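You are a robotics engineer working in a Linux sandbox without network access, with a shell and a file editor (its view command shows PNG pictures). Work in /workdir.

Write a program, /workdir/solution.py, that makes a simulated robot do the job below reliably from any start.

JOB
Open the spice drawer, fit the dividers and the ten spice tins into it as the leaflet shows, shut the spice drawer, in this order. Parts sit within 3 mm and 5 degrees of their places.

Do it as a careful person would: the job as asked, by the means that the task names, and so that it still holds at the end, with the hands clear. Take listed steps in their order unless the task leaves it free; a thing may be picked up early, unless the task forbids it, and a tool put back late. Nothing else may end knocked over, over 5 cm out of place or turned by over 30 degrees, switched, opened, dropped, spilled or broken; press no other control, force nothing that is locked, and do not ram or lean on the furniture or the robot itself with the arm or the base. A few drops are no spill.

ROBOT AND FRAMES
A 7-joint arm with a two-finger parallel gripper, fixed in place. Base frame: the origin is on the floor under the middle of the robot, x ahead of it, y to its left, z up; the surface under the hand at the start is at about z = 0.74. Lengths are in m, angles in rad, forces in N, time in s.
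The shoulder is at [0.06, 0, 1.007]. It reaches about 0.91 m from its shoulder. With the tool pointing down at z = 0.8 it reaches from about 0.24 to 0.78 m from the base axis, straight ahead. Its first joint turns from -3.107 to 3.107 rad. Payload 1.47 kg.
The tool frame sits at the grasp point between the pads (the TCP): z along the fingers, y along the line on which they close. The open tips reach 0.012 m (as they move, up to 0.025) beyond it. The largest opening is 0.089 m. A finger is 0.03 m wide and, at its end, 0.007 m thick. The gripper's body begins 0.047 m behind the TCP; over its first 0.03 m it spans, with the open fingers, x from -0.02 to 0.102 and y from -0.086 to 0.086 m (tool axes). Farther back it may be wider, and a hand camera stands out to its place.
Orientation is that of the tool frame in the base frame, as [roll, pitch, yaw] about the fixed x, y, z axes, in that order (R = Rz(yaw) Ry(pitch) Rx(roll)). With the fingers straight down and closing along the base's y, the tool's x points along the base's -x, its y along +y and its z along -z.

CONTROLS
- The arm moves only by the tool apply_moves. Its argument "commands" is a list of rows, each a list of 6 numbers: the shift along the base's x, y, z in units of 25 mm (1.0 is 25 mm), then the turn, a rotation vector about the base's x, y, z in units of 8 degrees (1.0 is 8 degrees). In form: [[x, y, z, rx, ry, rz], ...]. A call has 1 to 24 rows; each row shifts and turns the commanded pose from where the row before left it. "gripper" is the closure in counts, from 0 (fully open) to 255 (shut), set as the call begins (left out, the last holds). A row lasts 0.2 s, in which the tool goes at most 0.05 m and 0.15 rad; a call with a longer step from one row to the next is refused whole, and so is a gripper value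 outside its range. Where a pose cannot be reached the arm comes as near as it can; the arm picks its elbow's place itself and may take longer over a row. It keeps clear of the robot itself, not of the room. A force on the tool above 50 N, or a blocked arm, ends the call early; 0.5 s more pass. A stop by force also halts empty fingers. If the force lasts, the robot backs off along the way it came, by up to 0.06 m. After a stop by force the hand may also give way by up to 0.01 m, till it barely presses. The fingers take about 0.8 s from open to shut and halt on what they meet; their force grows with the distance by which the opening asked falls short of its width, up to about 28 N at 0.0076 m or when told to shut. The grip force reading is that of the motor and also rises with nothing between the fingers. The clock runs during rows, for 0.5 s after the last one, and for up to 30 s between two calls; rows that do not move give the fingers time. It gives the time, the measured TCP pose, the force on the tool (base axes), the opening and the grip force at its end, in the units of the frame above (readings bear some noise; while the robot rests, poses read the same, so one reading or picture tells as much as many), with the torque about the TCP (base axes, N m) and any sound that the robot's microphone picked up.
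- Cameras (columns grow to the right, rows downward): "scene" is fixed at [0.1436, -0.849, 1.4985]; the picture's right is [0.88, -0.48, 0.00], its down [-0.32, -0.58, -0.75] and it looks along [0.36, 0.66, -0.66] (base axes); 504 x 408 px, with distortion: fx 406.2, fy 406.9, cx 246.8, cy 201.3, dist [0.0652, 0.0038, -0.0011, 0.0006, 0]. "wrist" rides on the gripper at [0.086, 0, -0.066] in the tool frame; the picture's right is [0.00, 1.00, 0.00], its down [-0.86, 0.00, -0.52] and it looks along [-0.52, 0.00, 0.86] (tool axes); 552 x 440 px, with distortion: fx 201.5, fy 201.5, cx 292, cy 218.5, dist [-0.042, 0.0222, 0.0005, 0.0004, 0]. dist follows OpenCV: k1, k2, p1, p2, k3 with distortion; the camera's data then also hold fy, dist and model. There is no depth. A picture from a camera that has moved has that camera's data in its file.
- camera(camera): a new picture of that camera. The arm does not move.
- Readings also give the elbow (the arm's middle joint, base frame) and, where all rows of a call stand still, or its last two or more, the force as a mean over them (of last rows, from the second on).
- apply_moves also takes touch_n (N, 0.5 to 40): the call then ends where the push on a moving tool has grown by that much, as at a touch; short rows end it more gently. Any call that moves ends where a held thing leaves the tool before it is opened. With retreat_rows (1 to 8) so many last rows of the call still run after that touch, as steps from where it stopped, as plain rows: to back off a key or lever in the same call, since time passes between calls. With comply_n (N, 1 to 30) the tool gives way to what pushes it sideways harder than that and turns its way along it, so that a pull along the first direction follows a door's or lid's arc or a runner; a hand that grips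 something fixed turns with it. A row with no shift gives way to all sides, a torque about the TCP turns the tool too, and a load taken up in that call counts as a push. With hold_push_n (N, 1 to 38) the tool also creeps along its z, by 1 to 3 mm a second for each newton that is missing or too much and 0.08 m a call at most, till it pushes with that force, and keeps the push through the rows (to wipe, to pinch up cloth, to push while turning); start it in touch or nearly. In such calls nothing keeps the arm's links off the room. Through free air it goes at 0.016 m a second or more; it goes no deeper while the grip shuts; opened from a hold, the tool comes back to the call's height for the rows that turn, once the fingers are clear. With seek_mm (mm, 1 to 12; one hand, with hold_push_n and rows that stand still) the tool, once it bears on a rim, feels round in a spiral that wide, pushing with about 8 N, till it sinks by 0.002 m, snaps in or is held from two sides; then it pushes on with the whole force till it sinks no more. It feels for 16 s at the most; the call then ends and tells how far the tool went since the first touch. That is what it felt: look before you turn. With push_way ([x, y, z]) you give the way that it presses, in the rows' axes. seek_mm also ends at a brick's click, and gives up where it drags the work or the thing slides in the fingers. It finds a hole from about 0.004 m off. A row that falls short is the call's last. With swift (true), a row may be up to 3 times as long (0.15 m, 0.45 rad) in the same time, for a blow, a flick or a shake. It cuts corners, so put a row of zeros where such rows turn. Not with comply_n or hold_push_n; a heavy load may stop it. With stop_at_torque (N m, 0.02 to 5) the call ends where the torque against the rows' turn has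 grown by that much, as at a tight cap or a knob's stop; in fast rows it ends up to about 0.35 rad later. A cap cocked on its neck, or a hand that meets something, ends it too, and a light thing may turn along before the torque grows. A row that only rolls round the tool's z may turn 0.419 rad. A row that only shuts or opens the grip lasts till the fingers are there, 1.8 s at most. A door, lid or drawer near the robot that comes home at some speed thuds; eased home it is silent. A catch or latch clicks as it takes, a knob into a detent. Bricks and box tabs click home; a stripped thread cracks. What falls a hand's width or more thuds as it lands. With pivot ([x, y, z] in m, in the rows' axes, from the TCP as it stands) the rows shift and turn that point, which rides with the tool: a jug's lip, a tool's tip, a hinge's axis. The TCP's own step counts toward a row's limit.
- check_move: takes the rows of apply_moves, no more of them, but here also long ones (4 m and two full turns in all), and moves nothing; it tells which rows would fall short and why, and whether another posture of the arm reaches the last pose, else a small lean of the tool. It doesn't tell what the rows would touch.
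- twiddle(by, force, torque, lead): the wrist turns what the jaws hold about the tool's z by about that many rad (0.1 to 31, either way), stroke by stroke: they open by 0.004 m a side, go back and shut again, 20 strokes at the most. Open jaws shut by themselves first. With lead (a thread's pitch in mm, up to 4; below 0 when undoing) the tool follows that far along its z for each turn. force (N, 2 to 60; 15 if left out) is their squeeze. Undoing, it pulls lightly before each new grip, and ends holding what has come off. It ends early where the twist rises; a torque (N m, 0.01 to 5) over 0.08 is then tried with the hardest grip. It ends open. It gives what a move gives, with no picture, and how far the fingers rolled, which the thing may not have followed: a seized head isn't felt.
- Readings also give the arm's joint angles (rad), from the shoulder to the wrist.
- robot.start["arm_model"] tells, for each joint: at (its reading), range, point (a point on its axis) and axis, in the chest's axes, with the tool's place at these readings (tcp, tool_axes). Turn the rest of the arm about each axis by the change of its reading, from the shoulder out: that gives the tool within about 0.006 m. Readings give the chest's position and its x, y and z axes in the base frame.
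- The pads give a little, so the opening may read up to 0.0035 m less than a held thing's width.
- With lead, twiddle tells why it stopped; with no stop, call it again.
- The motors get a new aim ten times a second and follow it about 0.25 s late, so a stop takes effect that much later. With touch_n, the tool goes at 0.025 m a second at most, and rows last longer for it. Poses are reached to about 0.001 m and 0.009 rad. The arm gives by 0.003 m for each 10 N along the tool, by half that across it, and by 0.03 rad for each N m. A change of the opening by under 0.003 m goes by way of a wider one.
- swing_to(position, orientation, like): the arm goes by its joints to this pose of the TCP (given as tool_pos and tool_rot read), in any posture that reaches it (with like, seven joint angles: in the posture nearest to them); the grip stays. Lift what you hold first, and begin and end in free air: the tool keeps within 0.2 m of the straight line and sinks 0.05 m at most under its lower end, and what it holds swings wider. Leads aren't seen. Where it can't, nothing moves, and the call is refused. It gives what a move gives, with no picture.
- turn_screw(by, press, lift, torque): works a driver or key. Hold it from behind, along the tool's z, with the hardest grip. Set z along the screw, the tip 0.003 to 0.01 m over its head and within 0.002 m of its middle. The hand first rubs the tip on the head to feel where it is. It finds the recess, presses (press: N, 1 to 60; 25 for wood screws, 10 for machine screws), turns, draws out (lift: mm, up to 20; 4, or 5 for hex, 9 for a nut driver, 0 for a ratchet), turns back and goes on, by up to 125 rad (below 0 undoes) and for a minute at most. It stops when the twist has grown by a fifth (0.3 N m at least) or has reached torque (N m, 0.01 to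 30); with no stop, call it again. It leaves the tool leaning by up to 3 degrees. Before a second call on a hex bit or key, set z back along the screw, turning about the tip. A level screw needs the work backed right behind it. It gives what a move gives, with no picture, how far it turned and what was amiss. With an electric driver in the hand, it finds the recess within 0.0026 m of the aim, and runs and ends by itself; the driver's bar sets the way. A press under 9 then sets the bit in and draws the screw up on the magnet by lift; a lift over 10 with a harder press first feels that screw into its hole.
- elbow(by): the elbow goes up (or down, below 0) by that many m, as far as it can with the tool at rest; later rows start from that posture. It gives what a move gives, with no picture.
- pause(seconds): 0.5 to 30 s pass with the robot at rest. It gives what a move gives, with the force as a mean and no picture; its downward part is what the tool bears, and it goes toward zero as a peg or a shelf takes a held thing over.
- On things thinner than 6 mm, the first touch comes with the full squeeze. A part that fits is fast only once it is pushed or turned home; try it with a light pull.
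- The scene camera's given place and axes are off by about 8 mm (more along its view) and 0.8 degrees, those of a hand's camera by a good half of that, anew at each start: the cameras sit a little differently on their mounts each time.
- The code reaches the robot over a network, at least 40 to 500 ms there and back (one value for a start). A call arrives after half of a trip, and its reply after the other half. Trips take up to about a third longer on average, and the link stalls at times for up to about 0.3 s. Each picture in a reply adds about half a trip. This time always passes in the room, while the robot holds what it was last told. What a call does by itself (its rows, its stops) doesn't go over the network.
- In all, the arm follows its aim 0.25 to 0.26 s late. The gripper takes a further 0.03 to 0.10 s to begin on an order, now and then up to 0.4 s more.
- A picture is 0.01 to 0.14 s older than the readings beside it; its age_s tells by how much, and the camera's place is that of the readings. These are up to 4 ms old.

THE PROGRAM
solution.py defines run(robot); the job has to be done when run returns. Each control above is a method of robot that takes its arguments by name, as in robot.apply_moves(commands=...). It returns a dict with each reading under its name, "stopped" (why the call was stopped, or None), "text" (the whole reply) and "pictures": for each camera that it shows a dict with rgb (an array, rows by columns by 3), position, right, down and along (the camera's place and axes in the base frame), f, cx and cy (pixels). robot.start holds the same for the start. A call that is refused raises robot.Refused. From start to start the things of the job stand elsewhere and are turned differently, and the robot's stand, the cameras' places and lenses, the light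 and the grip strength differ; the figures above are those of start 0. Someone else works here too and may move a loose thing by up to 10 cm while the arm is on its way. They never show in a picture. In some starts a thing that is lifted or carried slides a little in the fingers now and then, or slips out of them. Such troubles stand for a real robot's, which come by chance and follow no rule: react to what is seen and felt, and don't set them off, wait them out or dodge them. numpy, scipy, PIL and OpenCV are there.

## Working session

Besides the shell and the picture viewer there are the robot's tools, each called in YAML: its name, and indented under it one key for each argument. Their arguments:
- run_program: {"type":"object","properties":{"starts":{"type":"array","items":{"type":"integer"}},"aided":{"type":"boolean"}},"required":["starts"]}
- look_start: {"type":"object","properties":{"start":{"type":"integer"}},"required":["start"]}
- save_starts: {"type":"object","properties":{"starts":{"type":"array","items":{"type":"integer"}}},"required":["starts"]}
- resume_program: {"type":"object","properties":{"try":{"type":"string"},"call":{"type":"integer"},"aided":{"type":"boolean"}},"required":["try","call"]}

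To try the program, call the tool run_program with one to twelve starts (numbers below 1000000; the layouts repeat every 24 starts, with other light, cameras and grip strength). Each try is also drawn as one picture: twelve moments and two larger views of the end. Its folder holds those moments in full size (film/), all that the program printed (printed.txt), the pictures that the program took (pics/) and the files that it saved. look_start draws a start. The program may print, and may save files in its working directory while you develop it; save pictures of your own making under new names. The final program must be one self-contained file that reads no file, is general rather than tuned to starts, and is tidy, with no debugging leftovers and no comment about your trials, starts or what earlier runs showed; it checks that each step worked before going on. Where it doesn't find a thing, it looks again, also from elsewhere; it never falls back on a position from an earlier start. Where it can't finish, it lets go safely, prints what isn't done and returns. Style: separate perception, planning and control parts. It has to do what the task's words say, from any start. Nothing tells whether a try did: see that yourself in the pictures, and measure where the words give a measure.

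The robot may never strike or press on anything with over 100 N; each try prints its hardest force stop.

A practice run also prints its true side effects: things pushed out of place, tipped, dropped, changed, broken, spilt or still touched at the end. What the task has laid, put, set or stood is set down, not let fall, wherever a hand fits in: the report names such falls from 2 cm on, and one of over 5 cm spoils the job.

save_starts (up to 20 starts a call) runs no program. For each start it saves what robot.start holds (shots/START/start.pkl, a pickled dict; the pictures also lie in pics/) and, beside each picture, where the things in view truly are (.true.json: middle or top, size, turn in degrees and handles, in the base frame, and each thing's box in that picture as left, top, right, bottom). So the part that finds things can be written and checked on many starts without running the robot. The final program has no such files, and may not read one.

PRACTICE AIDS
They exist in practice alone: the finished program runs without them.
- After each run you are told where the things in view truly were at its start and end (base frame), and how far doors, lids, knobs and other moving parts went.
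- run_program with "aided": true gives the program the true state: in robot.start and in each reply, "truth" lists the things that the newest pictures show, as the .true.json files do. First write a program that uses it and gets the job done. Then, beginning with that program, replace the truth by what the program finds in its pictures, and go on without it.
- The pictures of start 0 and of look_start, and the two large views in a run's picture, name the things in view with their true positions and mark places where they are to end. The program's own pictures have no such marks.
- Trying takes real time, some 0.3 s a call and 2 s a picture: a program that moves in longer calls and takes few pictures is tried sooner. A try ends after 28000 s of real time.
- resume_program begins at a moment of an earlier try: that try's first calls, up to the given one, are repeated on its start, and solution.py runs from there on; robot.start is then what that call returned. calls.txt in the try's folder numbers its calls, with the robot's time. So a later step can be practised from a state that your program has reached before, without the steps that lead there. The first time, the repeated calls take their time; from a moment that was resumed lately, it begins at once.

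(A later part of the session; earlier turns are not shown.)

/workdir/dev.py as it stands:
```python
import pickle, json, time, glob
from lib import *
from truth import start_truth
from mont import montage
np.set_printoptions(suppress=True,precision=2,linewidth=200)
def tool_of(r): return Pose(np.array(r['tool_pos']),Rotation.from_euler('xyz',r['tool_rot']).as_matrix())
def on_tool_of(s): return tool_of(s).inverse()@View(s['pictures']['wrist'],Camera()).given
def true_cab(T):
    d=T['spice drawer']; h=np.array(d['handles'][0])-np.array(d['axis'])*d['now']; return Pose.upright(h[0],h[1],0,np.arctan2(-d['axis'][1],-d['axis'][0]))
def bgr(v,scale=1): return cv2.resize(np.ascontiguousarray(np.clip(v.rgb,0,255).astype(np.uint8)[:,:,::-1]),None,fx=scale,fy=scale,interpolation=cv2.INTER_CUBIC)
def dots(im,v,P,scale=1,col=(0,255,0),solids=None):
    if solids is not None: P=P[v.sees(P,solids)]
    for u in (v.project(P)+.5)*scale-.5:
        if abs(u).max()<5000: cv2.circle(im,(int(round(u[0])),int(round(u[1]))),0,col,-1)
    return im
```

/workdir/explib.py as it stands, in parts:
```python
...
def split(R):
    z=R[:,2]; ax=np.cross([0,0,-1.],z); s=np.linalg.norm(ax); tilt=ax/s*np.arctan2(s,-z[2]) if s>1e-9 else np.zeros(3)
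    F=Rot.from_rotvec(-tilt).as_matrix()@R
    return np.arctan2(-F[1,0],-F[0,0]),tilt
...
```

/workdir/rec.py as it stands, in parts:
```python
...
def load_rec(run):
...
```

```bash
cd /workdir && cat src/z_dev.py rec.py; ls runs; sed -n '/> fit_tins/,$p' runs/011_start22/dev.txt | cut -c1-220 | head -150
```

```text
# ---------------- development wrapper (not part of the final program) ----------------
import pickle, time, traceback, os
np.set_printoptions(suppress=True, precision=1, linewidth=220)
REC = []
def log(*a):
    with open('dev.txt', 'a') as f: print(*a, file=f)
class Recorder:
    def __init__(s, robot):
        s.r, s.start, s.Refused, s.n = robot, robot.start, robot.Refused, 0
        s.truth = robot.start.get('truth', [])
        s.f = open('rec.pkl', 'wb'); s.dump('start', {}, robot.start)
    def dump(s, name, k, r):
        r = dict(r)
        if r.get('pictures'):
            r['pictures'] = {c: {**p, 'rgb': cv2.imencode('.png', np.asarray(p['rgb'], np.uint8))[1]} for c, p in r['pictures'].items()}
        pickle.dump((name, k, r), s.f); s.f.flush()
    def __getattr__(s, name):
        def call(**k):
            r = getattr(s.r, name)(**k); s.n += 1; s.dump(name, k, r)
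            s.truth = r.get('truth', s.truth)
            return r
        return call
def instrument(rec):
    def short(x):
        if isinstance(x, Pose): return f"P{x.p*1e3}y{np.degrees(x.yaw):.1f}"
        if isinstance(x, (View, np.ndarray, partial)) or callable(x): return '.'
        if isinstance(x, (list, tuple)): return '[' + ','.join(short(y) for y in x[:4]) + ']'
        if isinstance(x, float): return f'{x:.4f}'
        return str(x)
    depth = [0]
    def trace(cls, name):
        f = getattr(cls, name)
        def g(self, *a, **k):
            log(f"{'  '*depth[0]}> {name} {' '.join(short(x) for x in a)} #{rec.n}"); depth[0] += 1
            try: r = f(self, *a, **k)
            finally: depth[0] -= 1
            if r is not None and not isinstance(r, View): log(f"{'  '*depth[0]}< {name} {short(r)}")
            return r
        setattr(cls, name, g)
    for name, f in list(vars(Job).items()):
        if callable(f) and name not in ('__init__', 'loose_tins', 'rise', 'travel', 'keep_drawer_open'): trace(Job, name)
    move = Arm.move
    def logged_move(self, goals, *a, **k):
        try: return move(self, goals, *a, **k)
        finally:
            g, s = goals[-1], self.state
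            held = ''
            if self.gripped and rec.truth:
                t = min(rec.truth, key=lambda t: np.linalg.norm(self.pose.p - t['centre']))
                held = f" {t['name']} in tool {self.pose.local(t['centre'])*1e3} tilt {t.get('tilt')}"
            log(f"{'  '*depth[0]}#{rec.n} t{s['time']:.0f} to {g.p*1e3} err {(self.pose.p-g.p)*1e3} {np.degrees(turn_vector(self.pose.R@g.R.T))} F{s.get('mean force', s['wrist_force'])} T{s['wrist_torque']} w{s['width']*1e3:.1f}"
                f" q3 {s['joint angles'][2]:.2f} q7 {s['joint angles'][6]:.2f}{held} {'STOP '+s['stopped'][11:50] if s['stopped'] else ''}")
    Arm.move = logged_move
    def watch(name, show):
        f = globals()[name]
        def g(*a, **k):
            t = time.process_time(); r = f(*a, **k); log(f"{'  '*depth[0]}= {name} {show(r, a)} ({time.process_time()-t:.1f}s)"); return r
        globals()[name] = g
    def off(p, word):
        L = [t for t in rec.truth if word in t['name']]
        if not L: return f'{p.p*1e3}'
        return f"err{(p.p-min(L, key=lambda t: np.linalg.norm(p.p-t['centre']))['centre'])*1e3}"
    watch('search_cabinet', lambda r, a: f'{short(r[0])} {r[1]:.2f}')
    watch('calibrate', lambda r, a: f"{short(r[0])} slide {r[1]*1e3:.1f} sup {r[2].support:.2f} cam {a[0][0].camera.error*1e3} true {[(t['handles'], t['now']) for t in rec.truth if 'handles' in t]}")
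    watch('read_plan', lambda r, a: r)
    watch('locate_rack', lambda r, a: f'{short(r[0])} {r[1]:.2f}')
    watch('locate_tins', lambda r, a: ' '.join(f'{n} {off(p, n)}' for n, p in r.items()))
    watch('measure_slide', lambda r, a: f"{r[0]*1e3:.2f} sup {r[1].support:.2f} n {r[1].count} true {[t['now'] for t in rec.truth if 'now' in t]}")
    watch('fit_held', lambda r, a: f"moved {a[1].local(r[0].p)*1e3} {np.degrees(turn_vector(a[1].R.T@r[0].R))} sup {r[1].support:.2f} {off(r[0], '')}")
    watch('fit_standing_divider', lambda r, a: f"moved {a[1].local(r[0].p)*1e3} {np.degrees(wrap(r[0].yaw-a[1].yaw)):.1f} sup {r[1].support:.2f} {off(r[0], 'divider')}")
    watch('plan_rack_place', lambda r, a: short(r))
    watch('tins_to_move', lambda r, a: r)
final_run = run
def plain(x):
    if isinstance(x, Pose): return ('Pose', x.p.tolist(), x.R.tolist())
    if isinstance(x, np.ndarray): return ('array', x.tolist())
    if isinstance(x, dict): return {k: plain(v) for k, v in x.items()}
    if isinstance(x, np.floating): return float(x)
    return x
def unplain(x):
    if isinstance(x, tuple) and x and x[0] == 'Pose': return Pose(np.array(x[1]), np.array(x[2]))
    if isinstance(x, tuple) and x and x[0] == 'array': return np.array(x[1])
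    if isinstance(x, dict): return {k: unplain(v) for k, v in x.items()}
    return x
def dump_state(job, n):
    st = dict(world=plain(vars(job.world)), plan=job.plan, rack_home=plain(job.rack_home), error=plain(job.arm.camera.error), on_tool=plain(job.arm.on_tool), aim=plain(job.arm.aim), n=n)
    with open(f'state_{n}.txt', 'w') as f: f.write(repr(st))
def log_parts(job, rec, tag):
    w = job.world
    for t in rec.truth:
        if 'divider' in t['name'] or 'tin' in t['name']: log(tag, t['name'], w.drawer.local(t['centre'])*1e3, t.get('tilt'), round(t.get('yaw', 0)-np.degrees(w.cabinet.yaw), 1))
def run(robot):
    rec = Recorder(robot); instrument(rec); REC.append(rec)
    shut = Job.shut_drawer
    def shut_drawer(self):
        if rec.truth: self.look_from(-0.09, 0, 0.97, np.pi); log_parts(self, rec, 'FINAL')
        shut(self)
    Job.shut_drawer = shut_drawer
    for name in ('open_drawer', 'fit_divider', 'fit_tin', 'shut_drawer', 'return_rack'):
        def saving(self, *a, f=getattr(Job, name)): dump_state(self, rec.n); return f(self, *a)
        setattr(Job, name, saving)
    try:
        if STATE is None: final_run(rec)
        else:
            st = unplain(STATE); rec.n = st['n']
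            rec.start = {**rec.start, **robot.apply_moves(commands=[[0.0] * 6])}
            rec.start['pictures'] = {c: robot.camera(camera=c)['pictures'][c] for c in ('wrist', 'scene')}; rec.n += 3
            job = Job(rec); job.world = World(**st['world']); job.plan, job.rack_home = st['plan'], st['rack_home']
            job.arm.camera.error, job.arm.on_tool = st['error'], st['on_tool']
            if 'aim' in st: job.arm.aim = st['aim']
            experiment(job, rec)
    except Exception: print(traceback.format_exc()[-1500:])
    print('calls', rec.n)
from dev import *
def load_rec(run):
    out=[]
    with open(f'runs/{run}/rec.pkl','rb') as f:
        while True:
            try: n,k,r=pickle.load(f)
            except EOFError: break
            if r.get('pictures'):
                r['pictures']={c:{**p,'rgb':cv2.imdecode(p['rgb'],1)} for c,p in r['pictures'].items()}
            out.append((n,k,r))
    return out
003_start0
004_start22
005_start22
006_start22
007_start8
008_start8
009_start46
010_start22
010_start46
011_start22
011_start46
011_start70
011_start94
> fit_tins  #172
  > fit_tin paprika 0 #172
    > slide_drawer 0.1750 #172
      #173 t323 to [383.   83.1 898.2] err [ 0.3 -2.9 -1.4] [-0.1 -0.2  0.1] F[-0.24, -0.23, -0.1] T[0.0, 0.01, 0.0] w36.0 q3 0.19 q7 -0.50 
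      > take P[383.   83.1 808.2]y81.2 0.0140 0.0360 0.0020 #173
        #174 t324 to [383.   83.1 838.2] err [-0.1 -0.5 -1.2] [-0.1 -0.2  0.1] F[0.3, 0.3, 0.2] T[-0.04, 0.05, -0.01] w36.0 q3 0.28 q7 -0.23 
        #175 t326 to [383.   83.1 808.2] err [ 0.6 -0.1 -1.3] [0.2 0.2 0.1] F[-0.2, -0.4, 0.3] T[0.04, 0.01, 0.03] w36.0 q3 0.32 q7 -0.05 
      < take True
      #177 t328 to [384.9  83.1 807.8] err [-0.7 -0.2  0.4] [ 0.3 -0.  -0. ] F[-1.2, 2.7, 0.2] T[0.06, -0.13, -0.05] w14.6 q3 0.32 q7 -0.05 spice drawer in tool [19.5 74.5 63.2] tilt None 
      #178 t331 to [372.9  83.1 807.8] err [ 4.6 -0.2  0.5] [ 0.2 -0.1  0. ] F[0.7, -0.1, 0.1] T[0.07, -0.17, 0.02] w14.6 q3 0.32 q7 -0.05 spice drawer in tool [19.5 74.  63.4] tilt None STOP row 11: the force on the too
      #180 t333 to [377.5  83.1 897.9] err [-0.6 -3.4 -1.3] [-0.  -0.   0.2] F[-0.5, -0.3, 0.0] T[0.01, -0.02, -0.01] w35.0 q3 0.21 q7 -0.52 
    > take_tin paprika . #180
      #181 t340 to [ 544.3 -451.2  870.7] err [1.8 3.8 1.4] [-0.1  0.1  0.2] F[0.3, 0.5, 0.4] T[0.02, 0.03, -0.03] w63.3 q3 -0.50 q7 -0.19 
      > spot_tin paprika 0.1500 #181
        = locate_tins paprika err[ 0.4 -0.8  0. ] (0.5s)
      < spot_tin True
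      > take P[ 542.4 -450.8  810.7]y-43.0 0.0460 0.0640 #182
        #183 t341 to [ 542.4 -450.8  840.7] err [-1.   0.5 -1.5] [0.  0.1 0.2] F[-0.1, -0.2, -0.8] T[0.01, 0.01, -0.03] w63.3 q3 -0.49 q7 -0.21 
        #184 t343 to [ 542.4 -450.8  810.7] err [ 1.  -0.6  0. ] [-0.1  0.1  0.2] F[-0.3, 0.5, 0.7] T[0.06, -0.06, 0.0] w63.5 q3 -0.50 q7 -0.23 
      < take True
    < take_tin P[-1.3  0.2 40.5]y-180.0
    > place_tin paprika 0 P[-1.3  0.2 40.5]y-180.0 #185
      #187 t352 to [539.9 208.2 908.5] err [-0.8 -1.7 -0.2] [-0.1 -0.1 -0.1] F[0.19, -0.05, -0.66] T[-0.02, 0.01, 0.0] w45.2 q3 -0.17 q7 0.38 paprika tin in tool [-1.2 -0.6 40.3] tilt 0 
      = fit_held moved [ 1.9 -0.3 -0.1] [-0.1  1.   0. ] sup 0.82 err[-1.1 -1.  -0.6] (0.1s)
      > check_slide . [<<run_path>.Cylinder object at 0x7fb8adcba8d0>] #188
        = measure_slide 175.55 sup 0.98 n 169 true [0.175] (0.1s)
        = measure_slide 167.71 sup 0.38 n 156 true [0.175] (0.1s)
        = measure_slide 161.72 sup 0.20 n 110 true [0.175] (0.1s)
      #189 t354 to [541.3 208.  880.6] err [ 0.8 -1.2  0.1] [ 0.  -0.  -0.1] F[-0.8, 0.8, -0.8] T[0.02, 0.01, 0.01] w45.2 q3 -0.16 q7 0.36 paprika tin in tool [-1.4  0.7 40.7] tilt 1 
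      > set_tin_down paprika P[541.3 208.  832.6]y0.2 P[-3.2 -0.  40.6]y-180.0 0.0010 #189
        #190 t356 to [541.3 208.  837.6] err [ 1.5 -1.5 -0.7] [ 0.  -0.  -0.1] F[0.7, 0.5, -0.5] T[-0.02, -0.01, 0.01] w45.2 q3 -0.15 q7 0.35 paprika tin in tool [-2.1  0.4 40.9] tilt 1 
        #191 t357 to [541.3 208.  836.6] err [ 0.3 -0.4  0.3] [ 0.  -0.  -0.1] F[-0.2, -0.2, -0.9] T[0.01, 0.0, 0.0] w45.2 q3 -0.15 q7 0.35 paprika tin in tool [-0.9  0.5 40.9] tilt 1 
        #192 t359 to [541.4 207.9 828.6] err [0.6 0.9 4.1] [ 0.  -0.1 -0.1] F[0.5, -0.3, 1.1] T[-0.01, -0.02, -0.01] w45.2 q3 -0.15 q7 0.35 paprika tin in tool [-1.3 -0.3 40.7] tilt 1 STOP row 5: the force on the tool ch
        #194 t361 to [541.5 208.1 892.7] err [-1.5  0.2 -0.2] [ 0.1 -0.1  0.1] F[-0.1, 0.4, -0.4] T[0.0, -0.03, 0.02] w54.2 q3 -0.15 q7 0.37 
      < set_tin_down True
    > spot_tin paprika 0.0450 #194
      = locate_tins paprika err[-0.3 -0.9  0. ] (0.1s)
    < spot_tin True
    > tin_miss paprika 0 #195
    < tin_miss 0.0022
    > take_tin paprika . #195
      #196 t363 to [539.7 208.1 892.7] err [0.7 0.1 0.1] [-0.1  0.1  0. ] F[-0.24, -0.18, 0.11] T[0.02, -0.05, -0.01] w63.8 q3 -0.10 q7 -0.02 
      > spot_tin paprika 0.1500 #196
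        = locate_tins paprika err[-0.6 -1.2  0. ] (0.5s)
      < spot_tin True
      > take P[539.4 207.8 832.7]y23.5 0.0460 0.0640 #197
        #198 t365 to [539.4 207.8 862.7] err [-0.2  0.4  0.7] [-0.1  0.1  0. ] F[0.5, 0.0, -0.2] T[-0.02, -0.01, 0.0] w63.8 q3 -0.10 q7 -0.03 
        #199 t367 to [539.4 207.8 832.7] err [ 1.1 -1.   0.4] [-0.1  0.1  0. ] F[-0.8, -0.5, 0.1] T[0.01, 0.01, 0.02] w63.8 q3 -0.09 q7 -0.04 
      < take True
    < take_tin P[-0.7 -1.4 41.5]y-180.0
    > place_tin paprika 0 P[-0.7 -1.4 41.5]y-180.0 #200
      #201 t371 to [538.2 206.6 909.5] err [1.8 0.8 1.2] [ 0.  -0.2  0.2] F[-0.23, -0.15, -0.36] T[-0.02, 0.02, -0.03] w45.6 q3 -0.13 q7 0.38 paprika tin in tool [-0.1  0.4 41.7] tilt 0 
      = fit_held moved [ 1.7  1.2 -0.9] [0. 1. 0.] sup 0.73 err[-1.5 -0.4 -0.9] (0.1s)
      > check_slide . [<<run_path>.Cylinder object at 0x7fb8adcbbc50>] #202
        = measure_slide 175.25 sup 0.99 n 175 true [0.1749] (0.1s)
        = measure_slide 167.47 sup 0.34 n 173 true [0.1749] (0.1s)
        = measure_slide 164.97 sup 0.48 n 166 true [0.1749] (0.1s)
      #203 t373 to [541.  207.8 882.3] err [-1.7  0.1  1.7] [ 0.1  0.1 -0.3] F[-1.0, -0.1, -0.8] T[-0.04, -0.01, 0.01] w45.6 q3 -0.12 q7 0.37 paprika tin in tool [ 0.6 -0.  42. ] tilt 1 
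      > set_tin_down paprika P[541.  207.8 834.3]y0.2 P[-2.4 -0.2 42.4]y180.0 0.0010 #203
        #204 t375 to [541.  207.8 839.3] err [ 0.4 -0.6  0.4] [ 0.1  0.2 -0.3] F[0.5, 0.6, 0.4] T[-0.01, -0.02, -0.01] w45.6 q3 -0.12 q7 0.36 paprika tin in tool [ 0.6  0.3 41.7] tilt 1 
        #205 t377 to [541.1 207.7 830.3] err [-0.2  0.   3.9] [ 0.1  0.1 -0.1] F[-0.1, 0.9, 0.5] T[-0.03, 0.01, 0.0] w45.6 q3 -0.11 q7 0.36 paprika tin in tool [ 0.1 -0.2 42.2] tilt 1 STOP row 5: the force on the tool ch
        #207 t379 to [541.1 207.7 894.2] err [ 0.6 -0.9 -0.8] [0.1 0.1 0.3] F[-0.2, -0.4, -1.0] T[-0.01, 0.04, 0.0] w54.3 q3 -0.12 q7 0.36 
      < set_tin_down True
    > spot_tin paprika 0.0450 #207
      = locate_tins paprika err[ 0.2 -0.8  0. ] (0.1s)
    < spot_tin True
    > tin_miss paprika 0 #208
    < tin_miss 0.0025
    > take_tin paprika . #208
      #209 t381 to [540.2 207.2 892.7] err [-0.2 -0.6 -0.6] [-0.2  0.1 -0. ] F[0.1, -0.1, 0.6] T[-0.02, -0.01, 0.01] w64.7 q3 -0.07 q7 -0.01 
      > spot_tin paprika 0.1500 #209
        = locate_tins paprika err[-0.2 -1.4  0. ] (0.4s)
      < spot_tin True
      > take P[539.8 206.6 832.7]y23.3 0.0460 0.0640 #210
        #211 t383 to [539.8 206.6 862.7] err [ 0.5  0.4 -1.5] [-0.2  0.2 -0.1] F[0.4, 0.3, -0.6] T[0.0, 0.03, -0.01] w64.7 q3 -0.06 q7 -0.02 
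        #212 t384 to [539.8 206.6 832.7] err [ 0.1 -0.5 -1.5] [-0.2  0.3 -0.1] F[0.3, -0.5, 0.2] T[0.01, -0.01, -0.01] w64.7 q3 -0.06 q7 -0.02 
      < take True
    < take_tin P[ 0.  -0.1 39.7]y-180.0
    > place_tin paprika 0 P[ 0.  -0.1 39.7]y-180.0 #213
      #214 t389 to [537.5 207.7 907.7] err [-0.7  1.4  0.9] [-0.   0.1  0.2] F[0.0, -0.27, -0.47] T[-0.02, 0.0, 0.01] w45.2 q3 -0.09 q7 0.39 paprika tin in tool [ 1.   0.2 39.6] tilt 0 
      = fit_held moved [ 2.9 -0.2 -1.4] [-0.1 -0.5  0. ] sup 0.74 err[-3.  -0.6 -1.4] (0.1s)
      > check_slide . [<<run_path>.Cylinder object at 0x7fb8adcbb830>] #215
        = measure_slide 175.55 sup 0.99 n 169 true [0.1749] (0.1s)
        = measure_slide 167.63 sup 0.35 n 162 true [0.1749] (0.1s)
        = measure_slide 162.70 sup 0.49 n 172 true [0.1749] (0.1s)
      #216 t390 to [539.7 207.6 881.1] err [ 0.4  0.2 -0.2] [ 0.1 -0.1  0.2] F[0.4, 0.4, -0.8] T[0.03, 0.02, -0.02] w45.2 q3 -0.09 q7 0.39 paprika tin in tool [ 0.3 -0.1 39.9] tilt 1 
      > set_tin_down paprika P[539.7 207.6 833.1]y0.2 P[-2.9 -0.3 41.1]y-180.0 0.0010 #216
        #217 t393 to [539.7 207.6 838.1] err [0.9 0.3 0.2] [ 0.1 -0.1  0.3] F[0.3, 1.2, -0.3] T[0.04, -0.03, 0.01] w45.2 q3 -0.08 q7 0.38 paprika tin in tool [ 0.8 -0.  40.3] tilt 1 
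        #218 t394 to [539.7 207.6 837.1] err [ 0.9  0.2 -0.1] [ 0.1 -0.1  0.3] F[0.0, -0.2, -0.6] T[0.0, 0.0, 0.0] w45.2 q3 -0.08 q7 0.38 paprika tin in tool [ 0.8 -0.1 40. ] tilt 1 
        #219 t394 to [539.7 207.6 837.1] err [-0.8  0.1 -0.3] [ 0.1 -0.1 -0.2] F[-0.4, 0.9, -0.4] T[0.01, -0.01, -0.01] w45.2 q3 -0.08 q7 0.39 paprika tin in tool [ 0.5 -0.2 39.8] tilt 1 
        #220 t396 to [539.6 207.6 829.1] err [-0.3  0.3  2.8] [ 0.1  0.  -0.2] F[0.6, 0.2, -0.4] T[0.01, 0.01, 0.02] w45.2 q3 -0.08 q7 0.39 paprika tin in tool [ 0.1 -0.  39.9] tilt 0 STOP row 4: the force on the tool ch
        #222 t398 to [539.6 207.6 891.9] err [-1.3 -0.5  1.3] [ 0.1 -0.1 -0.1] F[-0.4, 0.2, 0.0] T[0.04, 0.01, 0.0] w54.1 q3 -0.08 q7 0.40 
      < set_tin_down True
    > spot_tin paprika 0.0450 #222
      = locate_tins paprika err[-0.3 -0.9  0. ] (0.1s)
    < spot_tin True
    > tin_miss paprika 0 #223
    < tin_miss 0.0024
    > take_tin paprika . #223
      #224 t400 to [539.7 207.1 892.7] err [-1.  -0.1  0.7] [ 0.2 -0.1  0.1] F[-0.21, 0.2, 0.05] T[0.05, 0.0, 0.01] w64.0 q3 -0.04 q7 -0.01 
      > spot_tin paprika 0.1500 #224
        = locate_tins paprika err[-0.3 -0.9  0. ] (0.4s)
      < spot_tin True
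      > take P[539.7 207.1 832.7]y23.3 0.0460 0.0640 #225
        #226 t402 to [539.7 207.1 862.7] err [-1.   2.4 -0.9] [ 0.1 -0.1  0. ] F[-0.1, 0.3, -1.7] T[0.0, -0.03, 0.01] w64.0 q3 -0.03 q7 -0.01 
        #227 t403 to [539.7 207.1 862.7] err [0.3 0.8 0.2] [ 0.2 -0.1  0. ] F[0.6, -0.6, 0.5] T[-0.02, 0.01, -0.02] w64.0 q3 -0.03 q7 -0.01 
        #228 t405 to [539.7 207.1 832.7] err [0.3 0.2 0.3] [ 0.2 -0.1  0. ] F[0.5, 0.0, 0.5] T[0.0, 0.02, -0.01] w64.0 q3 -0.03 q7 -0.01 
      < take True
    < take_tin P[-0.6  0.1 40.9]y-180.0
    > place_tin paprika 0 P[-0.6  0.1 40.9]y-180.0 #229
      #230 t409 to [537.9 207.9 908.9] err [ 0.4 -0.3 -0.2] [-0.2  0.1 -0. ] F[-0.31, -0.2, -0.62] T[-0.02, 0.0, -0.04] w45.4 q3 -0.06 q7 0.39 paprika tin in tool [ 0.7  0.5 40.7] tilt 0 
      = fit_held moved [ 0.9 -0.2 -0.6] [0.  1.3 0. ] sup 0.78 err[-1.1 -0.5 -0.9] (0.1s)
      > check_slide . [<<run_path>.Cylinder object at 0x7fb8adcba8d0>] #231
        = measure_slide 175.39 sup 0.98 n 170 true [0.1749] (0.1s)
        = measure_slide 167.54 sup 0.34 n 170 true [0.1749] (0.1s)
        = measure_slide 163.52 sup 0.27 n 165 true [0.1749] (0.1s)
      #232 t410 to [539.9 207.7 881.5] err [-0.2 -1.1 -0.3] [-0.1 -0.   0.1] F[0.2, -0.3, 0.2] T[-0.04, 0.04, 0.01] w45.4 q3 -0.06 q7 0.38 paprika tin in tool [ 1.1  0.6 41.2] tilt 1 
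      > set_tin_down paprika P[539.9 207.7 833.5]y0.2 P[-1.5 -0.1 41.5]y180.0 0.0010 #232
        #233 t413 to [539.9 207.7 838.5] err [ 0.4 -1.7 -0.4] [-0.1  0.1  0.1] F[0.0, 0.0, 0.0] T[0.01, -0.02, 0.03] w45.4 q3 -0.05 q7 0.37 paprika tin in tool [ 0.6  0.  41.1] tilt 1 
        #234 t414 to [539.9 207.7 837.5] err [-0.4 -1.1 -0.3] [-0.1  0.1  0.1] F[0.0, -0.7, -0.5] T[0.0, -0.01, -0.01] w45.4 q3 -0.05 q7 0.38 paprika tin in tool [ 0.4 -0.4 41.2] tilt 1 
        #235 t415 to [539.9 207.7 837.5] err [ 0.3 -0.1  0.5] [-0.1  0.1  0.2] F[-1.1, -0.3, -1.5] T[-0.01, 0.03, -0.02] w45.4 q3 -0.05 q7 0.38 paprika tin in tool [ 0.7 -0.4 41. ] tilt 1 
        #236 t416 to [539.9 207.7 829.5] err [0.4 0.1 4. ] [-0.1  0.1  0.2] F[0.0, 0.7, 0.3] T[0.03, -0.02, 0.01] w45.4 q3 -0.05 q7 0.38 paprika tin in tool [ 0.6 -0.2 41.5] tilt 1 STOP row 4: the force on the tool chang
        #238 t418 to [540.  207.7 893.5] err [-0.1 -0.6 -1.4] [-0.1  0.1  0.1] F[0.5, 0.9, -1.7] T[0.02, 0.03, 0.02] w54.2 q3 -0.05 q7 0.38 
      < set_tin_down True
    > spot_tin paprika 0.0450 #238
      = locate_tins paprika err[ 0. -1.  0.] (0.1s)
    < spot_tin True
    > tin_miss paprika 0 #239
    < tin_miss 0.0026
    > take_tin paprika . #239
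      #240 t421 to [540.  207.  892.7] err [ 1.4 -0.   0.6] [-0.1 -0.2 -0.1] F[0.1, 0.2, 0.5] T[-0.05, 0.02, -0.01] w64.2 q3 -0.01 q7 0.00 
      > spot_tin paprika 0.1500 #240
        = locate_tins paprika err[-0.2 -1.2  0. ] (0.4s)
      < spot_tin True
      > take P[539.8 206.8 832.7]y23.3 0.0460 0.0640 #241
        #242 t422 to [539.8 206.8 862.7] err [-1.6 -0.1  2. ] [-0.1 -0.2 -0.1] F[0.4, -0.1, -0.1] T[0.01, 0.04, 0.0] w64.2 q3 -0.00 q7 0.00 
        #243 t424 to [539.8 206.8 832.7] err [-1.   0.5 -0.1] [-0.1 -0.2 -0.1] F[0.6, -0.3, -0.6] T[0.0, 0.0, 0.02] w64.2 q3 -0.00 q7 0.01 
      < take True
    < take_tin P[ 0.9  0.8 40.6]y180.0
    > place_tin paprika 0 P[ 0.9  0.8 40.6]y180.0 #244
      #245 t428 to [536.6 208.8 908.6] err [ 1.1  0.3 -0.5] [-0.1 -0.   0.1] F[0.02, -0.25, -0.63] T[-0.04, 0.02, 0.02] w45.2 q3 -0.03 q7 0.41 paprika tin in tool [ 1.2 -0.1 40.1] tilt 0 
      = fit_held moved [ 1.  -0.9 -0.2] [-0.   0.5  0. ] sup 0.79 err[-1.3 -0.8 -0.7] (0.1s)
      > check_slide . [<<run_path>.Cylinder object at 0x7fb8adcbba70>] #246
        = measure_slide 175.27 sup 1.00 n 172 true [0.1749] (0.1s)
        = measure_slide 167.43 sup 0.42 n 173 true [0.1749] (0.1s)
        = measure_slide 162.82 sup 0.38 n 160 true [0.1749] (0.1s)
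      #247 t430 to [538.1 207.9 880.8] err [ 2.9 -1.9  1.5] [ 0.2  0.1 -0. ] F[-0.3, -0.1, 0.2] T[-0.02, 0.05, -0.01] w45.2 q3 -0.03 q7 0.39 paprika tin in tool [ 1.3 -0.1 40.3] tilt 0 
      > set_tin_down paprika P[538.1 207.9 832.8]y0.2 P[-0.1 -0.2 40.8]y-180.0 0.0010 #247
        #248 t432 to [538.1 207.9 837.8] err [-2.4 -0.6 -0.3] [0.1 0.2 0.1] F[-0.2, -1.4, -0.8] T[-0.02, 0.01, 0.01] w45.2 q3 -0.03 q7 0.40 paprika tin in tool [ 1.7  0.2 40.5] tilt 1 
        #249 t433 to [538.1 207.9 836.8] err [-0.8  1.  -0.7] [0.1 0.2 0.1] F[0.8, -0.1, -0.7] T[0.03, -0.03, 0.07] w45.2 q3 -0.03 q7 0.40 paprika tin in tool [ 2.1 -0.2 41.1] tilt 1 
```

```bash
cd /workdir && cat dev.py mont.py truth.py | head -120; ls runs/011_start22/pics | tail -30; sed -n '/> fit_tins/,$p' runs/011_start46/dev.txt | cut -c1-200 | grep -v "measure_slide\|check_slide" | head -120
```

```text
import pickle, json, time, glob
from lib import *
from truth import start_truth
from mont import montage
np.set_printoptions(suppress=True,precision=2,linewidth=200)
def tool_of(r): return Pose(np.array(r['tool_pos']),Rotation.from_euler('xyz',r['tool_rot']).as_matrix())
def on_tool_of(s): return tool_of(s).inverse()@View(s['pictures']['wrist'],Camera()).given
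def true_cab(T):
    d=T['spice drawer']; h=np.array(d['handles'][0])-np.array(d['axis'])*d['now']; return Pose.upright(h[0],h[1],0,np.arctan2(-d['axis'][1],-d['axis'][0]))
def bgr(v,scale=1): return cv2.resize(np.ascontiguousarray(np.clip(v.rgb,0,255).astype(np.uint8)[:,:,::-1]),None,fx=scale,fy=scale,interpolation=cv2.INTER_CUBIC)
def dots(im,v,P,scale=1,col=(0,255,0),solids=None):
    if solids is not None: P=P[v.sees(P,solids)]
    for u in (v.project(P)+.5)*scale-.5:
        if abs(u).max()<5000: cv2.circle(im,(int(round(u[0])),int(round(u[1]))),0,col,-1)
    return im
import cv2, numpy as np
def montage(ims, cols, labels=None):
    h=max(i.shape[0] for i in ims); w=max(i.shape[1] for i in ims)
    rows=(len(ims)+cols-1)//cols
    out=np.zeros((rows*h,cols*w,3),np.uint8)
    for k,i in enumerate(ims):
        r,c=divmod(k,cols); out[r*h:r*h+i.shape[0],c*w:c*w+i.shape[1]]=i
        if labels: cv2.putText(out,str(labels[k]),(c*w+4,r*h+18),0,0.6,(0,255,255),2)
    return out
import json, numpy as np
def start_truth(k):
    T={}; shorts=[]
    for c in ['scene','wrist']:
        for t in json.load(open(f'/workdir/shots/{k}/pics/000_{c}.true.json'))['things']:
            if t['name']=='short divider':
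                if not any(np.allclose(t['centre'],s['centre']) for s in shorts): shorts.append(t)
            else: T.setdefault(t['name'],t)
    T['shorts']=shorts
    return T
262_wrist.json
262_wrist.png
268_wrist.json
268_wrist.png
276_wrist.json
276_wrist.png
279_wrist.json
279_wrist.png
284_wrist.json
284_wrist.png
292_wrist.json
292_wrist.png
294_wrist.json
294_wrist.png
302_wrist.json
302_wrist.png
308_wrist.json
308_wrist.png
310_wrist.json
310_wrist.png
317_wrist.json
317_wrist.png
324_wrist.json
324_wrist.png
326_wrist.json
326_wrist.png
331_wrist.json
331_wrist.png
339_wrist.json
339_wrist.png
> fit_tins  #158
  > fit_tin paprika 0 #158
    > take_tin paprika . #158
      #159 t293 to [ 542.  -452.3  870.7] err [-0.7 -2.3 -1.1] [-0.  -0.3 -0. ] F[0.09, -0.61, 0.0] T[0.02, -0.01, 0.04] w64.0 q3 -0.40 q7 -0.16 
      > spot_tin paprika 0.1500 #159
        = locate_tins paprika err[ 0.3 -0.1  0. ] (0.5s)
      < spot_tin True
      > take P[ 542.3 -450.1  810.7]y-43.2 0.0460 0.0640 #160
        #161 t295 to [ 542.3 -450.1  840.7] err [-0.  -2.8  1.5] [-0.1 -0.1 -0. ] F[-0.2, 0.0, 1.2] T[-0.01, 0.0, 0.04] w64.0 q3 -0.40 q7 -0.16 
        #162 t297 to [ 542.3 -450.1  840.7] err [ 0.1 -0.7  0.3] [-0.1 -0.1 -0. ] F[0.0, -0.9, -0.4] T[-0.02, -0.01, -0.01] w64.0 q3 -0.40 q7 -0.16 
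        #163 t299 to [ 542.3 -450.1  810.7] err [ 0.9 -1.3 -0.7] [-0.  -0.1 -0. ] F[1.5, 0.1, 0.6] T[-0.03, -0.01, -0.02] w64.0 q3 -0.38 q7 -0.17 
        #164 t300 to [ 542.3 -450.1  810.7] err [ 0.5 -0.3  0.8] [-0.1 -0.1 -0. ] F[0.2, 0.4, 0.8] T[0.01, 0.03, 0.0] w64.0 q3 -0.38 q7 -0.17 
      < take True
    < take_tin P[-0.6  0.1 41.4]y180.0
    > place_tin paprika 0 P[-0.6  0.1 41.4]y180.0 #165
      #167 t308 to [541.5 208.9 909.4] err [-0.3  3.8 -1.4] [-0.1 -0.1  0.1] F[-0.24, 0.09, -0.5] T[-0.03, 0.0, 0.03] w45.3 q3 0.05 q7 0.43 paprika tin in tool [-0.3 -0.4 41. ] tilt 0 
      = fit_held moved [ 2.9 -0.3 -1.5] [-0.1 -0.8 -0. ] sup 0.83 err[-3.  -0.3 -1.9] (0.1s)
      #169 t309 to [546.8 208.7 883. ] err [1.3 1.5 0.8] [0.2 0.2 0.1] F[-0.1, 0.0, 0.1] T[-0.04, 0.02, 0.0] w45.3 q3 -0.01 q7 0.41 paprika tin in tool [-0.6  0.3 42.8] tilt 0 
      > set_tin_down paprika P[546.8 208.7 835. ]y0.1 P[-3.5 -0.2 42.9]y180.0 0.0010 #169
        #170 t311 to [546.8 208.7 840. ] err [-0.6 -1.7  1.9] [ 0.3 -0.   0. ] F[0.3, 0.4, -0.7] T[0.02, 0.04, 0.05] w45.3 q3 -0.01 q7 0.40 paprika tin in tool [ 0.1  0.2 42.9] tilt 1 
        #171 t312 to [546.8 208.7 839. ] err [ 1.2 -1.1  1.5] [ 0.4 -0.2  0.1] F[0.3, -0.3, -1.0] T[0.0, 0.01, 0.01] w45.3 q3 -0.01 q7 0.40 paprika tin in tool [-0.8 -0.2 43.5] tilt 1 
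        #172 t313 to [546.8 208.7 839. ] err [-0.5 -0.7  0.8] [-0.1 -0.3  0.1] F[-0.2, 0.0, -1.1] T[-0.03, 0.02, -0.03] w45.3 q3 -0.01 q7 0.41 paprika tin in tool [-0.2 -0.2 42.8] tilt 1 
        #173 t314 to [546.7 208.5 831. ] err [ 1.2 -1.5  4.3] [-0.1 -0.2  0. ] F[0.3, -1.0, -0.1] T[0.01, 0.01, 0.0] w45.3 q3 -0.01 q7 0.41 paprika tin in tool [-0.8 -0.2 43.3] tilt 1 STOP row 5: the 
        #175 t316 to [547.1 207.9 895.3] err [-0.2  0.1  1.2] [-0.1 -0.2  0. ] F[0.0, 0.3, 0.5] T[0.0, -0.05, 0.01] w54.2 q3 -0.01 q7 0.41 
      < set_tin_down True
    > spot_tin paprika 0.0450 #175
      = locate_tins paprika err[-0.5  0.2  0. ] (0.1s)
    < spot_tin True
    > tin_miss paprika 0 #176
    < tin_miss 0.0039
    > slide_drawer 0.1750 #176
      #177 t321 to [382.6  84.1 898.2] err [-1.6 -1.5 -0.2] [-0.  -0.1  0.2] F[-0.26, -0.23, -0.09] T[0.01, -0.03, 0.04] w35.9 q3 0.06 q7 -0.45 
      > take P[382.6  84.1 808.2]y81.1 0.0140 0.0360 0.0020 #177
        #178 t322 to [382.6  84.1 838.2] err [-0.5 -0.2  1.2] [-0.1 -0.1  0.1] F[0.3, 0.0, 0.1] T[0.01, 0.01, -0.01] w35.9 q3 0.11 q7 -0.20 
        #179 t324 to [382.6  84.1 808.2] err [ 0.6 -1.2 -0.3] [-0.  -0.1  0.1] F[0.7, 0.1, 0.2] T[-0.04, -0.03, 0.02] w35.9 q3 0.13 q7 -0.02 
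      < take True
      #181 t326 to [384.5  83.8 808.1] err [-0.9 -0.8  0.2] [ 0.1 -0.1  0. ] F[-3.0, -0.7, 2.4] T[0.06, 0.11, -0.04] w14.9 q3 0.13 q7 -0.02 spice drawer in tool [19.6 73.9 63.3] tilt None 
      #182 t328 to [372.5  83.7 808.1] err [ 4.7 -0.5  0.1] [ 0.1 -0.2 -0.1] F[1.2, -3.0, 0.8] T[0.03, 0.21, 0.04] w14.9 q3 0.14 q7 -0.02 spice drawer in tool [19.6 74.2 63.6] tilt None STOP row 11: t
      #184 t330 to [377.2  83.7 898.1] err [-0.4  1.7  2.3] [-0.1 -0.1 -0. ] F[0.9, -0.6, 0.0] T[0.02, -0.02, 0.02] w35.4 q3 0.09 q7 -0.45 
    > take_tin paprika . #184
      #185 t334 to [541.9 207.2 892.7] err [ 0.1 -1.5 -0.6] [-0.1 -0.  -0.1] F[0.6, 1.1, 0.3] T[0.01, 0.0, -0.02] w63.0 q3 0.01 q7 0.00 
      > spot_tin paprika 0.1500 #185
        = locate_tins paprika err[-0.5  0.1  0. ] (0.5s)
      < spot_tin True
      > take P[540.5 207.1 832.7]y23.3 0.0460 0.0640 #186
        #187 t336 to [540.5 207.1 862.7] err [-1.2 -1.5 -0.1] [-0.1 -0.  -0.1] F[0.2, -0.3, -0.5] T[0.0, 0.01, -0.04] w63.0 q3 0.01 q7 0.01 
        #188 t337 to [540.5 207.1 832.7] err [-0.3 -0.1 -0.5] [-0.1 -0.  -0.1] F[0.0, -0.5, -0.4] T[-0.02, 0.05, 0.01] w63.0 q3 0.02 q7 0.01 
      < take True
    < take_tin P[ 0.3 -0.  40.5]y-180.0
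    > place_tin paprika 0 P[ 0.3 -0.  40.5]y-180.0 #189
      #190 t342 to [538.1 208.7 908.5] err [ 0.2 -0.  -2.1] [0.  0.1 0. ] F[-0.2, -0.16, -0.53] T[0.01, 0.0, 0.0] w45.9 q3 -0.01 q7 0.41 paprika tin in tool [ 0.8 -0.3 40.4] tilt 0 
      = fit_held moved [ 2.3 -0.1 -1.1] [-0.1 -1.1 -0. ] sup 0.80 err[-2.3 -0.3 -0.9] (0.1s)
      #192 t343 to [538.6 208.7 881.6] err [ 0.6  1.1 -1.4] [ 0.  -0.2  0.1] F[0.8, -0.2, 0.0] T[0.01, -0.01, -0.03] w45.9 q3 -0.01 q7 0.42 paprika tin in tool [ 0.9 -0.2 40.2] tilt 1 
      > set_tin_down paprika P[538.6 208.7 833.6]y0.1 P[-2.  -0.1 41.6]y-180.0 0.0010 #192
        #193 t345 to [538.6 208.7 838.6] err [ 0.9 -1.3  1.2] [-0.  -0.1  0.1] F[0.3, 0.3, -0.8] T[0.01, 0.03, 0.05] w45.9 q3 -0.01 q7 0.41 paprika tin in tool [ 0.7  0.3 39.8] tilt 1 
        #194 t346 to [538.6 208.7 837.6] err [-0.8 -0.7  0.7] [-0.  -0.1  0.1] F[-0.7, -0.8, -0.1] T[0.02, -0.01, 0.0] w45.9 q3 -0.01 q7 0.41 paprika tin in tool [ 1.4 -0.1 40.3] tilt 1 
        #195 t348 to [538.4 208.5 829.6] err [-1.   0.2  3. ] [ 0.  -0.1  0.1] F[0.3, 0.2, -0.7] T[0.04, 0.0, -0.01] w45.9 q3 -0.01 q7 0.42 paprika tin in tool [ 0.7 -0.3 40.6] tilt 1 STOP row 5: the 
        #197 t350 to [538.2 208.5 892.6] err [-0.5 -0.7  1. ] [ 0.1 -0.2  0. ] F[-0.6, -0.2, 0.1] T[-0.01, 0.01, 0.01] w54.4 q3 -0.01 q7 0.41 
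      < set_tin_down True
    > spot_tin paprika 0.0450 #197
      = locate_tins paprika err[-0.7 -0.6  0. ] (0.1s)
    < spot_tin True
    > tin_miss paprika 0 #198
    < tin_miss 0.0010
  > fit_tin basil 1 #198
    > take_tin basil . #198
      #199 t353 to [ 683.4 -206.8  870.7] err [ 0.  -1.1  0. ] [0.3 0.1 0.2] F[-1.0, -0.5, -0.2] T[0.02, -0.03, -0.03] w64.1 q3 -0.28 q7 0.41 
      > spot_tin basil 0.1500 #199
        = locate_tins basil err[0.  0.2 0. ] (0.6s)
      < spot_tin True
      > take P[ 682.  -205.8  810.7]y-48.4 0.0460 0.0640 #200
        #201 t355 to [ 682.  -205.8  840.7] err [ 0.5 -1.1  0. ] [ 0.3  0.3 -0.2] F[0.5, 0.5, -0.2] T[-0.04, -0.01, 0.0] w64.1 q3 -0.28 q7 0.41 
        #202 t356 to [ 682.  -205.8  810.7] err [ 0.9 -1.2  1.2] [ 0.3  0.1 -0.2] F[0.2, 0.2, -0.1] T[-0.02, 0.0, -0.02] w64.1 q3 -0.27 q7 0.41 
        #203 t357 to [ 682.  -205.8  810.7] err [ 0.7 -0.5  0.5] [-0.3 -0.1 -0.2] F[-0.1, 0.6, 0.6] T[-0.01, 0.02, -0.01] w64.1 q3 -0.27 q7 0.41 
      < take True
    < take_tin P[-0.3  0.5 41.1]y180.0
    > place_tin basil 1 P[-0.3  0.5 41.1]y180.0 #204
      #207 t364 to [537.7 145.1 909.1] err [ 135.6 -331.6   27.4] [  0.2   0.  -46.2] F[-0.05, -0.14, 0.12] T[-0.02, 0.02, 0.0] w55.4 q3 -0.28 q7 0.41 
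    > find_tins [basil,salt,sumac,curry] #207
      > look_from -0.0900 -0.0600 1.0000 3.1416 #207
        #208 t366 to [ 466.4   20.2 1000. ] err [-1.7  1.6 -1.2] [-0.  -0.1 -0.1] F[-0.22, 0.29, -0.16] T[-0.02, 0.02, 0.03] w88.0 q3 -0.10 q7 0.07 
      > look_from -0.0600 -0.3800 1.0000 2.5000 #209
        #210 t369 to [ 497.3 -299.8 1000. ] err [-2.2  0.6  0.6] [0.  0.1 0.1] F[-0.14, -0.66, -0.23] T[0.02, -0.03, -0.01] w88.0 q3 -0.44 q7 -0.03 
      > look_from 0.0600 -0.3600 1.0000 1.5708 #211
        #212 t372 to [ 617.2 -279.5 1000. ] err [ 2.1 -0.8  0.2] [ 0.1  0.3 -0.2] F[0.1, -0.5, -0.1] T[-0.01, 0.01, -0.01] w88.0 q3 -0.48 q7 0.97 
      = locate_tins salt err[-0.6 -0.6  0. ] mint err[0.7 0.4 0. ] turmeric err[-1.1 -0.4  0. ] cinnamon err[ 0.  -0.4  0. ] curry err[ 0.  -0.3  0. ] poppy seed err[0.4 0.1 0. ] basil err[0.3 0.4 0. 
    > take_tin basil . #213
      #214 t378 to [ 656.3 -206.6  870.7] err [ 1.5 -2.2 -0.9] [-0.1 -0.  -0.2] F[0.5, 0.4, -1.3] T[0.02, -0.02, -0.03] w63.5 q3 -0.31 q7 0.40 
      > spot_tin basil 0.1500 #214
        = locate_tins basil err[-0.1  0.1  0. ] (0.6s)
      < spot_tin True
      > take P[ 655.9 -206.9  810.7]y-49.1 0.0460 0.0640 #215
        #216 t380 to [ 655.9 -206.9  840.7] err [ 0.6 -1.1  0.1] [-0.1 -0.  -0.2] F[0.3, -0.1, -0.6] T[0.03, 0.01, -0.01] w63.5 q3 -0.34 q7 0.38 
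        #217 t381 to [ 655.9 -206.9  810.7] err [-0.7  1.4  0.6] [-0.1 -0.  -0.2] F[0.0, -0.4, 0.2] T[-0.01, -0.01, -0.03] w63.5 q3 -0.33 q7 0.38 
        #218 t382 to [ 655.9 -206.9  810.7] err [-0.4  1.7  1.8] [-0.1 -0.  -0.2] F[1.2, -0.1, 0.0] T[-0.01, -0.01, -0.03] w63.5 q3 -0.33 q7 0.38 
        #219 t383 to [ 655.9 -206.9  810.7] err [-0.3  1.6  0.9] [-0.1 -0.  -0.2] F[0.1, -0.6, 0.2] T[0.02, 0.0, 0.0] w63.5 q3 -0.33 q7 0.38 
      < take True
    < take_tin P[ 0.5  0.7 41.7]y180.0
    > place_tin basil 1 P[ 0.5  0.7 41.7]y180.0 #220
      #223 t389 to [536.9 145.3 909.7] err [ 112.8 -342.8   26.5] [  0.2   0.2 -47.8] F[-0.05, -0.03, -0.02] T[-0.01, -0.03, 0.01] w55.1 q3 -0.35 q7 0.40 
    > find_tins [basil,salt,sumac,curry] #223
      > look_from -0.0900 -0.0600 1.0000 3.1416 #223
        #224 t392 to [ 466.4   20.2 1000. ] err [ 2.6  0.  -3.8] [-0.3 -0.  -0.3] F[-0.2, 0.32, -0.46] T[0.01, 0.01, -0.02] w88.7 q3 -0.14 q7 0.08 
      > look_from -0.0600 -0.3800 1.0000 2.5000 #225
        #226 t395 to [ 497.3 -299.8 1000. ] err [-4.9 -1.   3. ] [-0.2  0.1  0.3] F[0.43, -0.82, 0.5] T[0.01, 0.0, -0.02] w88.7 q3 -0.49 q7 -0.04 
      > look_from 0.0600 -0.3600 1.0000 1.5708 #227
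        #228 t397 to [ 617.2 -279.5 1000. ] err [3.3 0.6 0. ] [ 0.2 -0.1 -0. ] F[-0.1, -0.1, 0.5] T[-0.02, -0.01, -0.04] w88.7 q3 -0.52 q7 0.95 
      = locate_tins salt err[-0.6 -0.5  0. ] mint err[0.5 0.4 0. ] turmeric err[-1.2 -0.4  0. ] curry err[-0.4 -0.3  0. ] basil err[-0.3  1.   0. ] poppy seed err[0.2 0.1 0. ] cinnamon err[-0.4 -0.7  
    > take_tin basil . #229
      #230 t403 to [ 670.7 -205.   870.7] err [ 3.9 -0.8  1.4] [ 0.1  0.  -0. ] F[0.3, -0.2, -0.3] T[0.02, -0.01, 0.01] w64.0 q3 -0.39 q7 0.38 
      > spot_tin basil 0.1500 #230
        = locate_tins basil err[-0.4  1.1  0. ] (0.5s)
      < spot_tin True
      > take P[ 670.6 -204.9  810.7]y-48.6 0.0460 0.0640 #231
        #232 t405 to [ 670.6 -204.9  840.7] err [-1.   0.1 -0.6] [ 0.1  0.  -0. ] F[-1.0, 0.3, 0.6] T[-0.01, -0.01, -0.01] w64.0 q3 -0.38 q7 0.36 
        #233 t407 to [ 670.6 -204.9  810.7] err [ 0.5  0.  -0.6] [ 0.1  0.  -0. ] F[0.5, 0.0, 0.0] T[-0.03, -0.02, -0.01] w64.0 q3 -0.36 q7 0.36 
      < take True
    < take_tin P[-0.2  0.5 40. ]y180.0
    > place_tin basil 1 P[-0.2  0.5 40. ]y180.0 #234
      #235 t413 to [537.8 144.9 908. ] err [-3.3 -1.3 -2.1] [ 0.  -0.1  0. ] F[-0.5, -0.3, 0.0] T[-0.02, -0.01, 0.0] w45.3 q3 -0.11 q7 0.27 basil tin in tool [ 0.5 -0.3 39.9] tilt 0 
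```

```bash
cd /workdir && cat > t30.py <<'E'
from rec import *
import sys
R=load_rec(sys.argv[1])
for i in range(int(sys.argv[2]),int(sys.argv[3])):
    n,k,r=R[i]
    if n=='camera': print(i,'camera'); continue
    rows=np.array(k.get('commands',[[0]*6]))
    print(i,n,{a:b for a,b in k.items() if a!='commands'},len(rows),'t',r['time'],'pos',np.array(r['tool_pos'])*1e3,'w',r['width'],'stop',r['stopped'], [x for x in r['text'].split('\n') if 'sound' in x or 'hear' in x])
    if len(sys.argv)>4:
        for t in r.get('truth',[]):
            if sys.argv[4] in t['name']: print('      ',t['name'],np.array(t['centre'])*1e3,t.get('tilt'),t.get('yaw'))
E
python t30.py 011_start46 203 209 basil; python t30.py 011_start46 219 225 basil; cat runs/011_start46/printed.txt; ls runs/011_start46
```

```text
203 apply_moves {} 1 t 357.3 pos [ 682.7 -206.3  811.2] w 0.0641 stop None []
       basil tin [ 682. -206.  770.] 0 97.0
204 apply_moves {'gripper': 255} 1 t 359.0 pos [ 682.5 -205.5  811.1] w 0.0457 stop None []
       basil tin [ 683. -206.  770.] 0 97.0
205 apply_moves {} 18 t 361.1 pos [ 674.4 -182.1  937.9] w 0.0 stop stopped in row 7: the held thing left the tool; the commanded pose is now the measured one []
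       basil tin [ 656. -207.  770.] 0 100.0
206 apply_moves {} 2 t 362.1 pos [ 673.3 -186.5  936.5] w 0.0 stop None []
       basil tin [ 656. -207.  770.] 0 100.0
207 apply_moves {'gripper': 95} 1 t 363.5 pos [ 673.3 -186.5  936.5] w 0.0554 stop None []
       basil tin [ 656. -207.  770.] 0 100.0
208 apply_moves {'gripper': 0} 12 t 366.5 pos [464.7  21.8 998.8] w 0.088 stop None []
       basil tin [ 656. -207.  770.] 0 100.0
219 apply_moves {} 1 t 383.0 pos [ 655.6 -205.3  811.6] w 0.0635 stop None []
       basil tin [ 656. -207.  770.] 0 100.0
220 apply_moves {'gripper': 255} 1 t 384.7 pos [ 656.  -206.   811.7] w 0.0453 stop None []
       basil tin [ 657. -207.  770.] 0 100.0
221 apply_moves {} 18 t 386.7 pos [ 651.6 -193.2  938.2] w 0.0001 stop stopped in row 7: the held thing left the tool; the commanded pose is now the measured one []
       basil tin [ 671. -206.  770.] 0 107.0
222 apply_moves {} 2 t 387.7 pos [ 649.7 -197.5  936.2] w 0.0001 stop None []
       basil tin [ 671. -206.  770.] 0 107.0
223 apply_moves {'gripper': 97} 1 t 389.1 pos [ 649.7 -197.5  936.2] w 0.0551 stop None []
       basil tin [ 671. -206.  770.] 0 107.0
224 apply_moves {'gripper': 0} 12 t 392.1 pos [469.   20.2 996.2] w 0.0887 stop None []
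       basil tin [ 671. -206.  770.] 0 107.0
Done: look over the table
Done: clear the drawer's way
Done: open the drawer
Done: fit the dividers
Stopped, as the basil tin could not be fitted. Not done: fit the tins; shut the drawer; put the rack back
calls 318
calls.txt
dev.txt
film
film.png
pics
printed.txt
rec.pkl
solution.py
state_112.txt
state_133.txt
state_158.txt
state_198.txt
state_34.txt
state_49.txt
state_76.txt
state_94.txt
```

```bash
cd /workdir && sed -n '/> fit_tins/,$p' runs/011_start46/dev.txt | cut -c1-200 | grep -v "measure_slide\|check_slide" | sed -n '120,400p' | grep -v "^ *#" | grep "fit_held\|tin_miss \|fit_tin\|find_tins" ; grep -n "Slipped\|held thing" runs/011_start*/dev.txt | cut -c1-200
```

```text
      = fit_held moved [ 2.5 -0.2 -1.3] [-0.  -0.2  0. ] sup 0.77 err[-2.1 -0.7 -0.8] (0.1s)
    > tin_miss basil 1 #243
    < tin_miss 0.0025
      = fit_held moved [ 2.   0.2 -1.2] [ 0.  -0.2 -0. ] sup 0.69 err[-2.4 -0.5 -1.4] (0.1s)
    > tin_miss basil 1 #258
    < tin_miss 0.0027
      = fit_held moved [ 2.5 -0.2 -1.5] [-0.1 -1.1 -0. ] sup 0.78 err[-2.9  0.3 -1. ] (0.1s)
    > tin_miss basil 1 #276
    < tin_miss 0.0028
      = fit_held moved [ 2.7  0.7 -1.7] [-0.  -0.6  0. ] sup 0.73 err[-2.2 -0.4 -1.4] (0.1s)
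    > tin_miss basil 1 #291
    < tin_miss 0.0032
      = fit_held moved [ 2.4  1.  -1.9] [-0.  -0.9  0. ] sup 0.85 err[-3.   0.4 -1.3] (0.1s)
    > tin_miss basil 1 #317
    < tin_miss 0.0038
```

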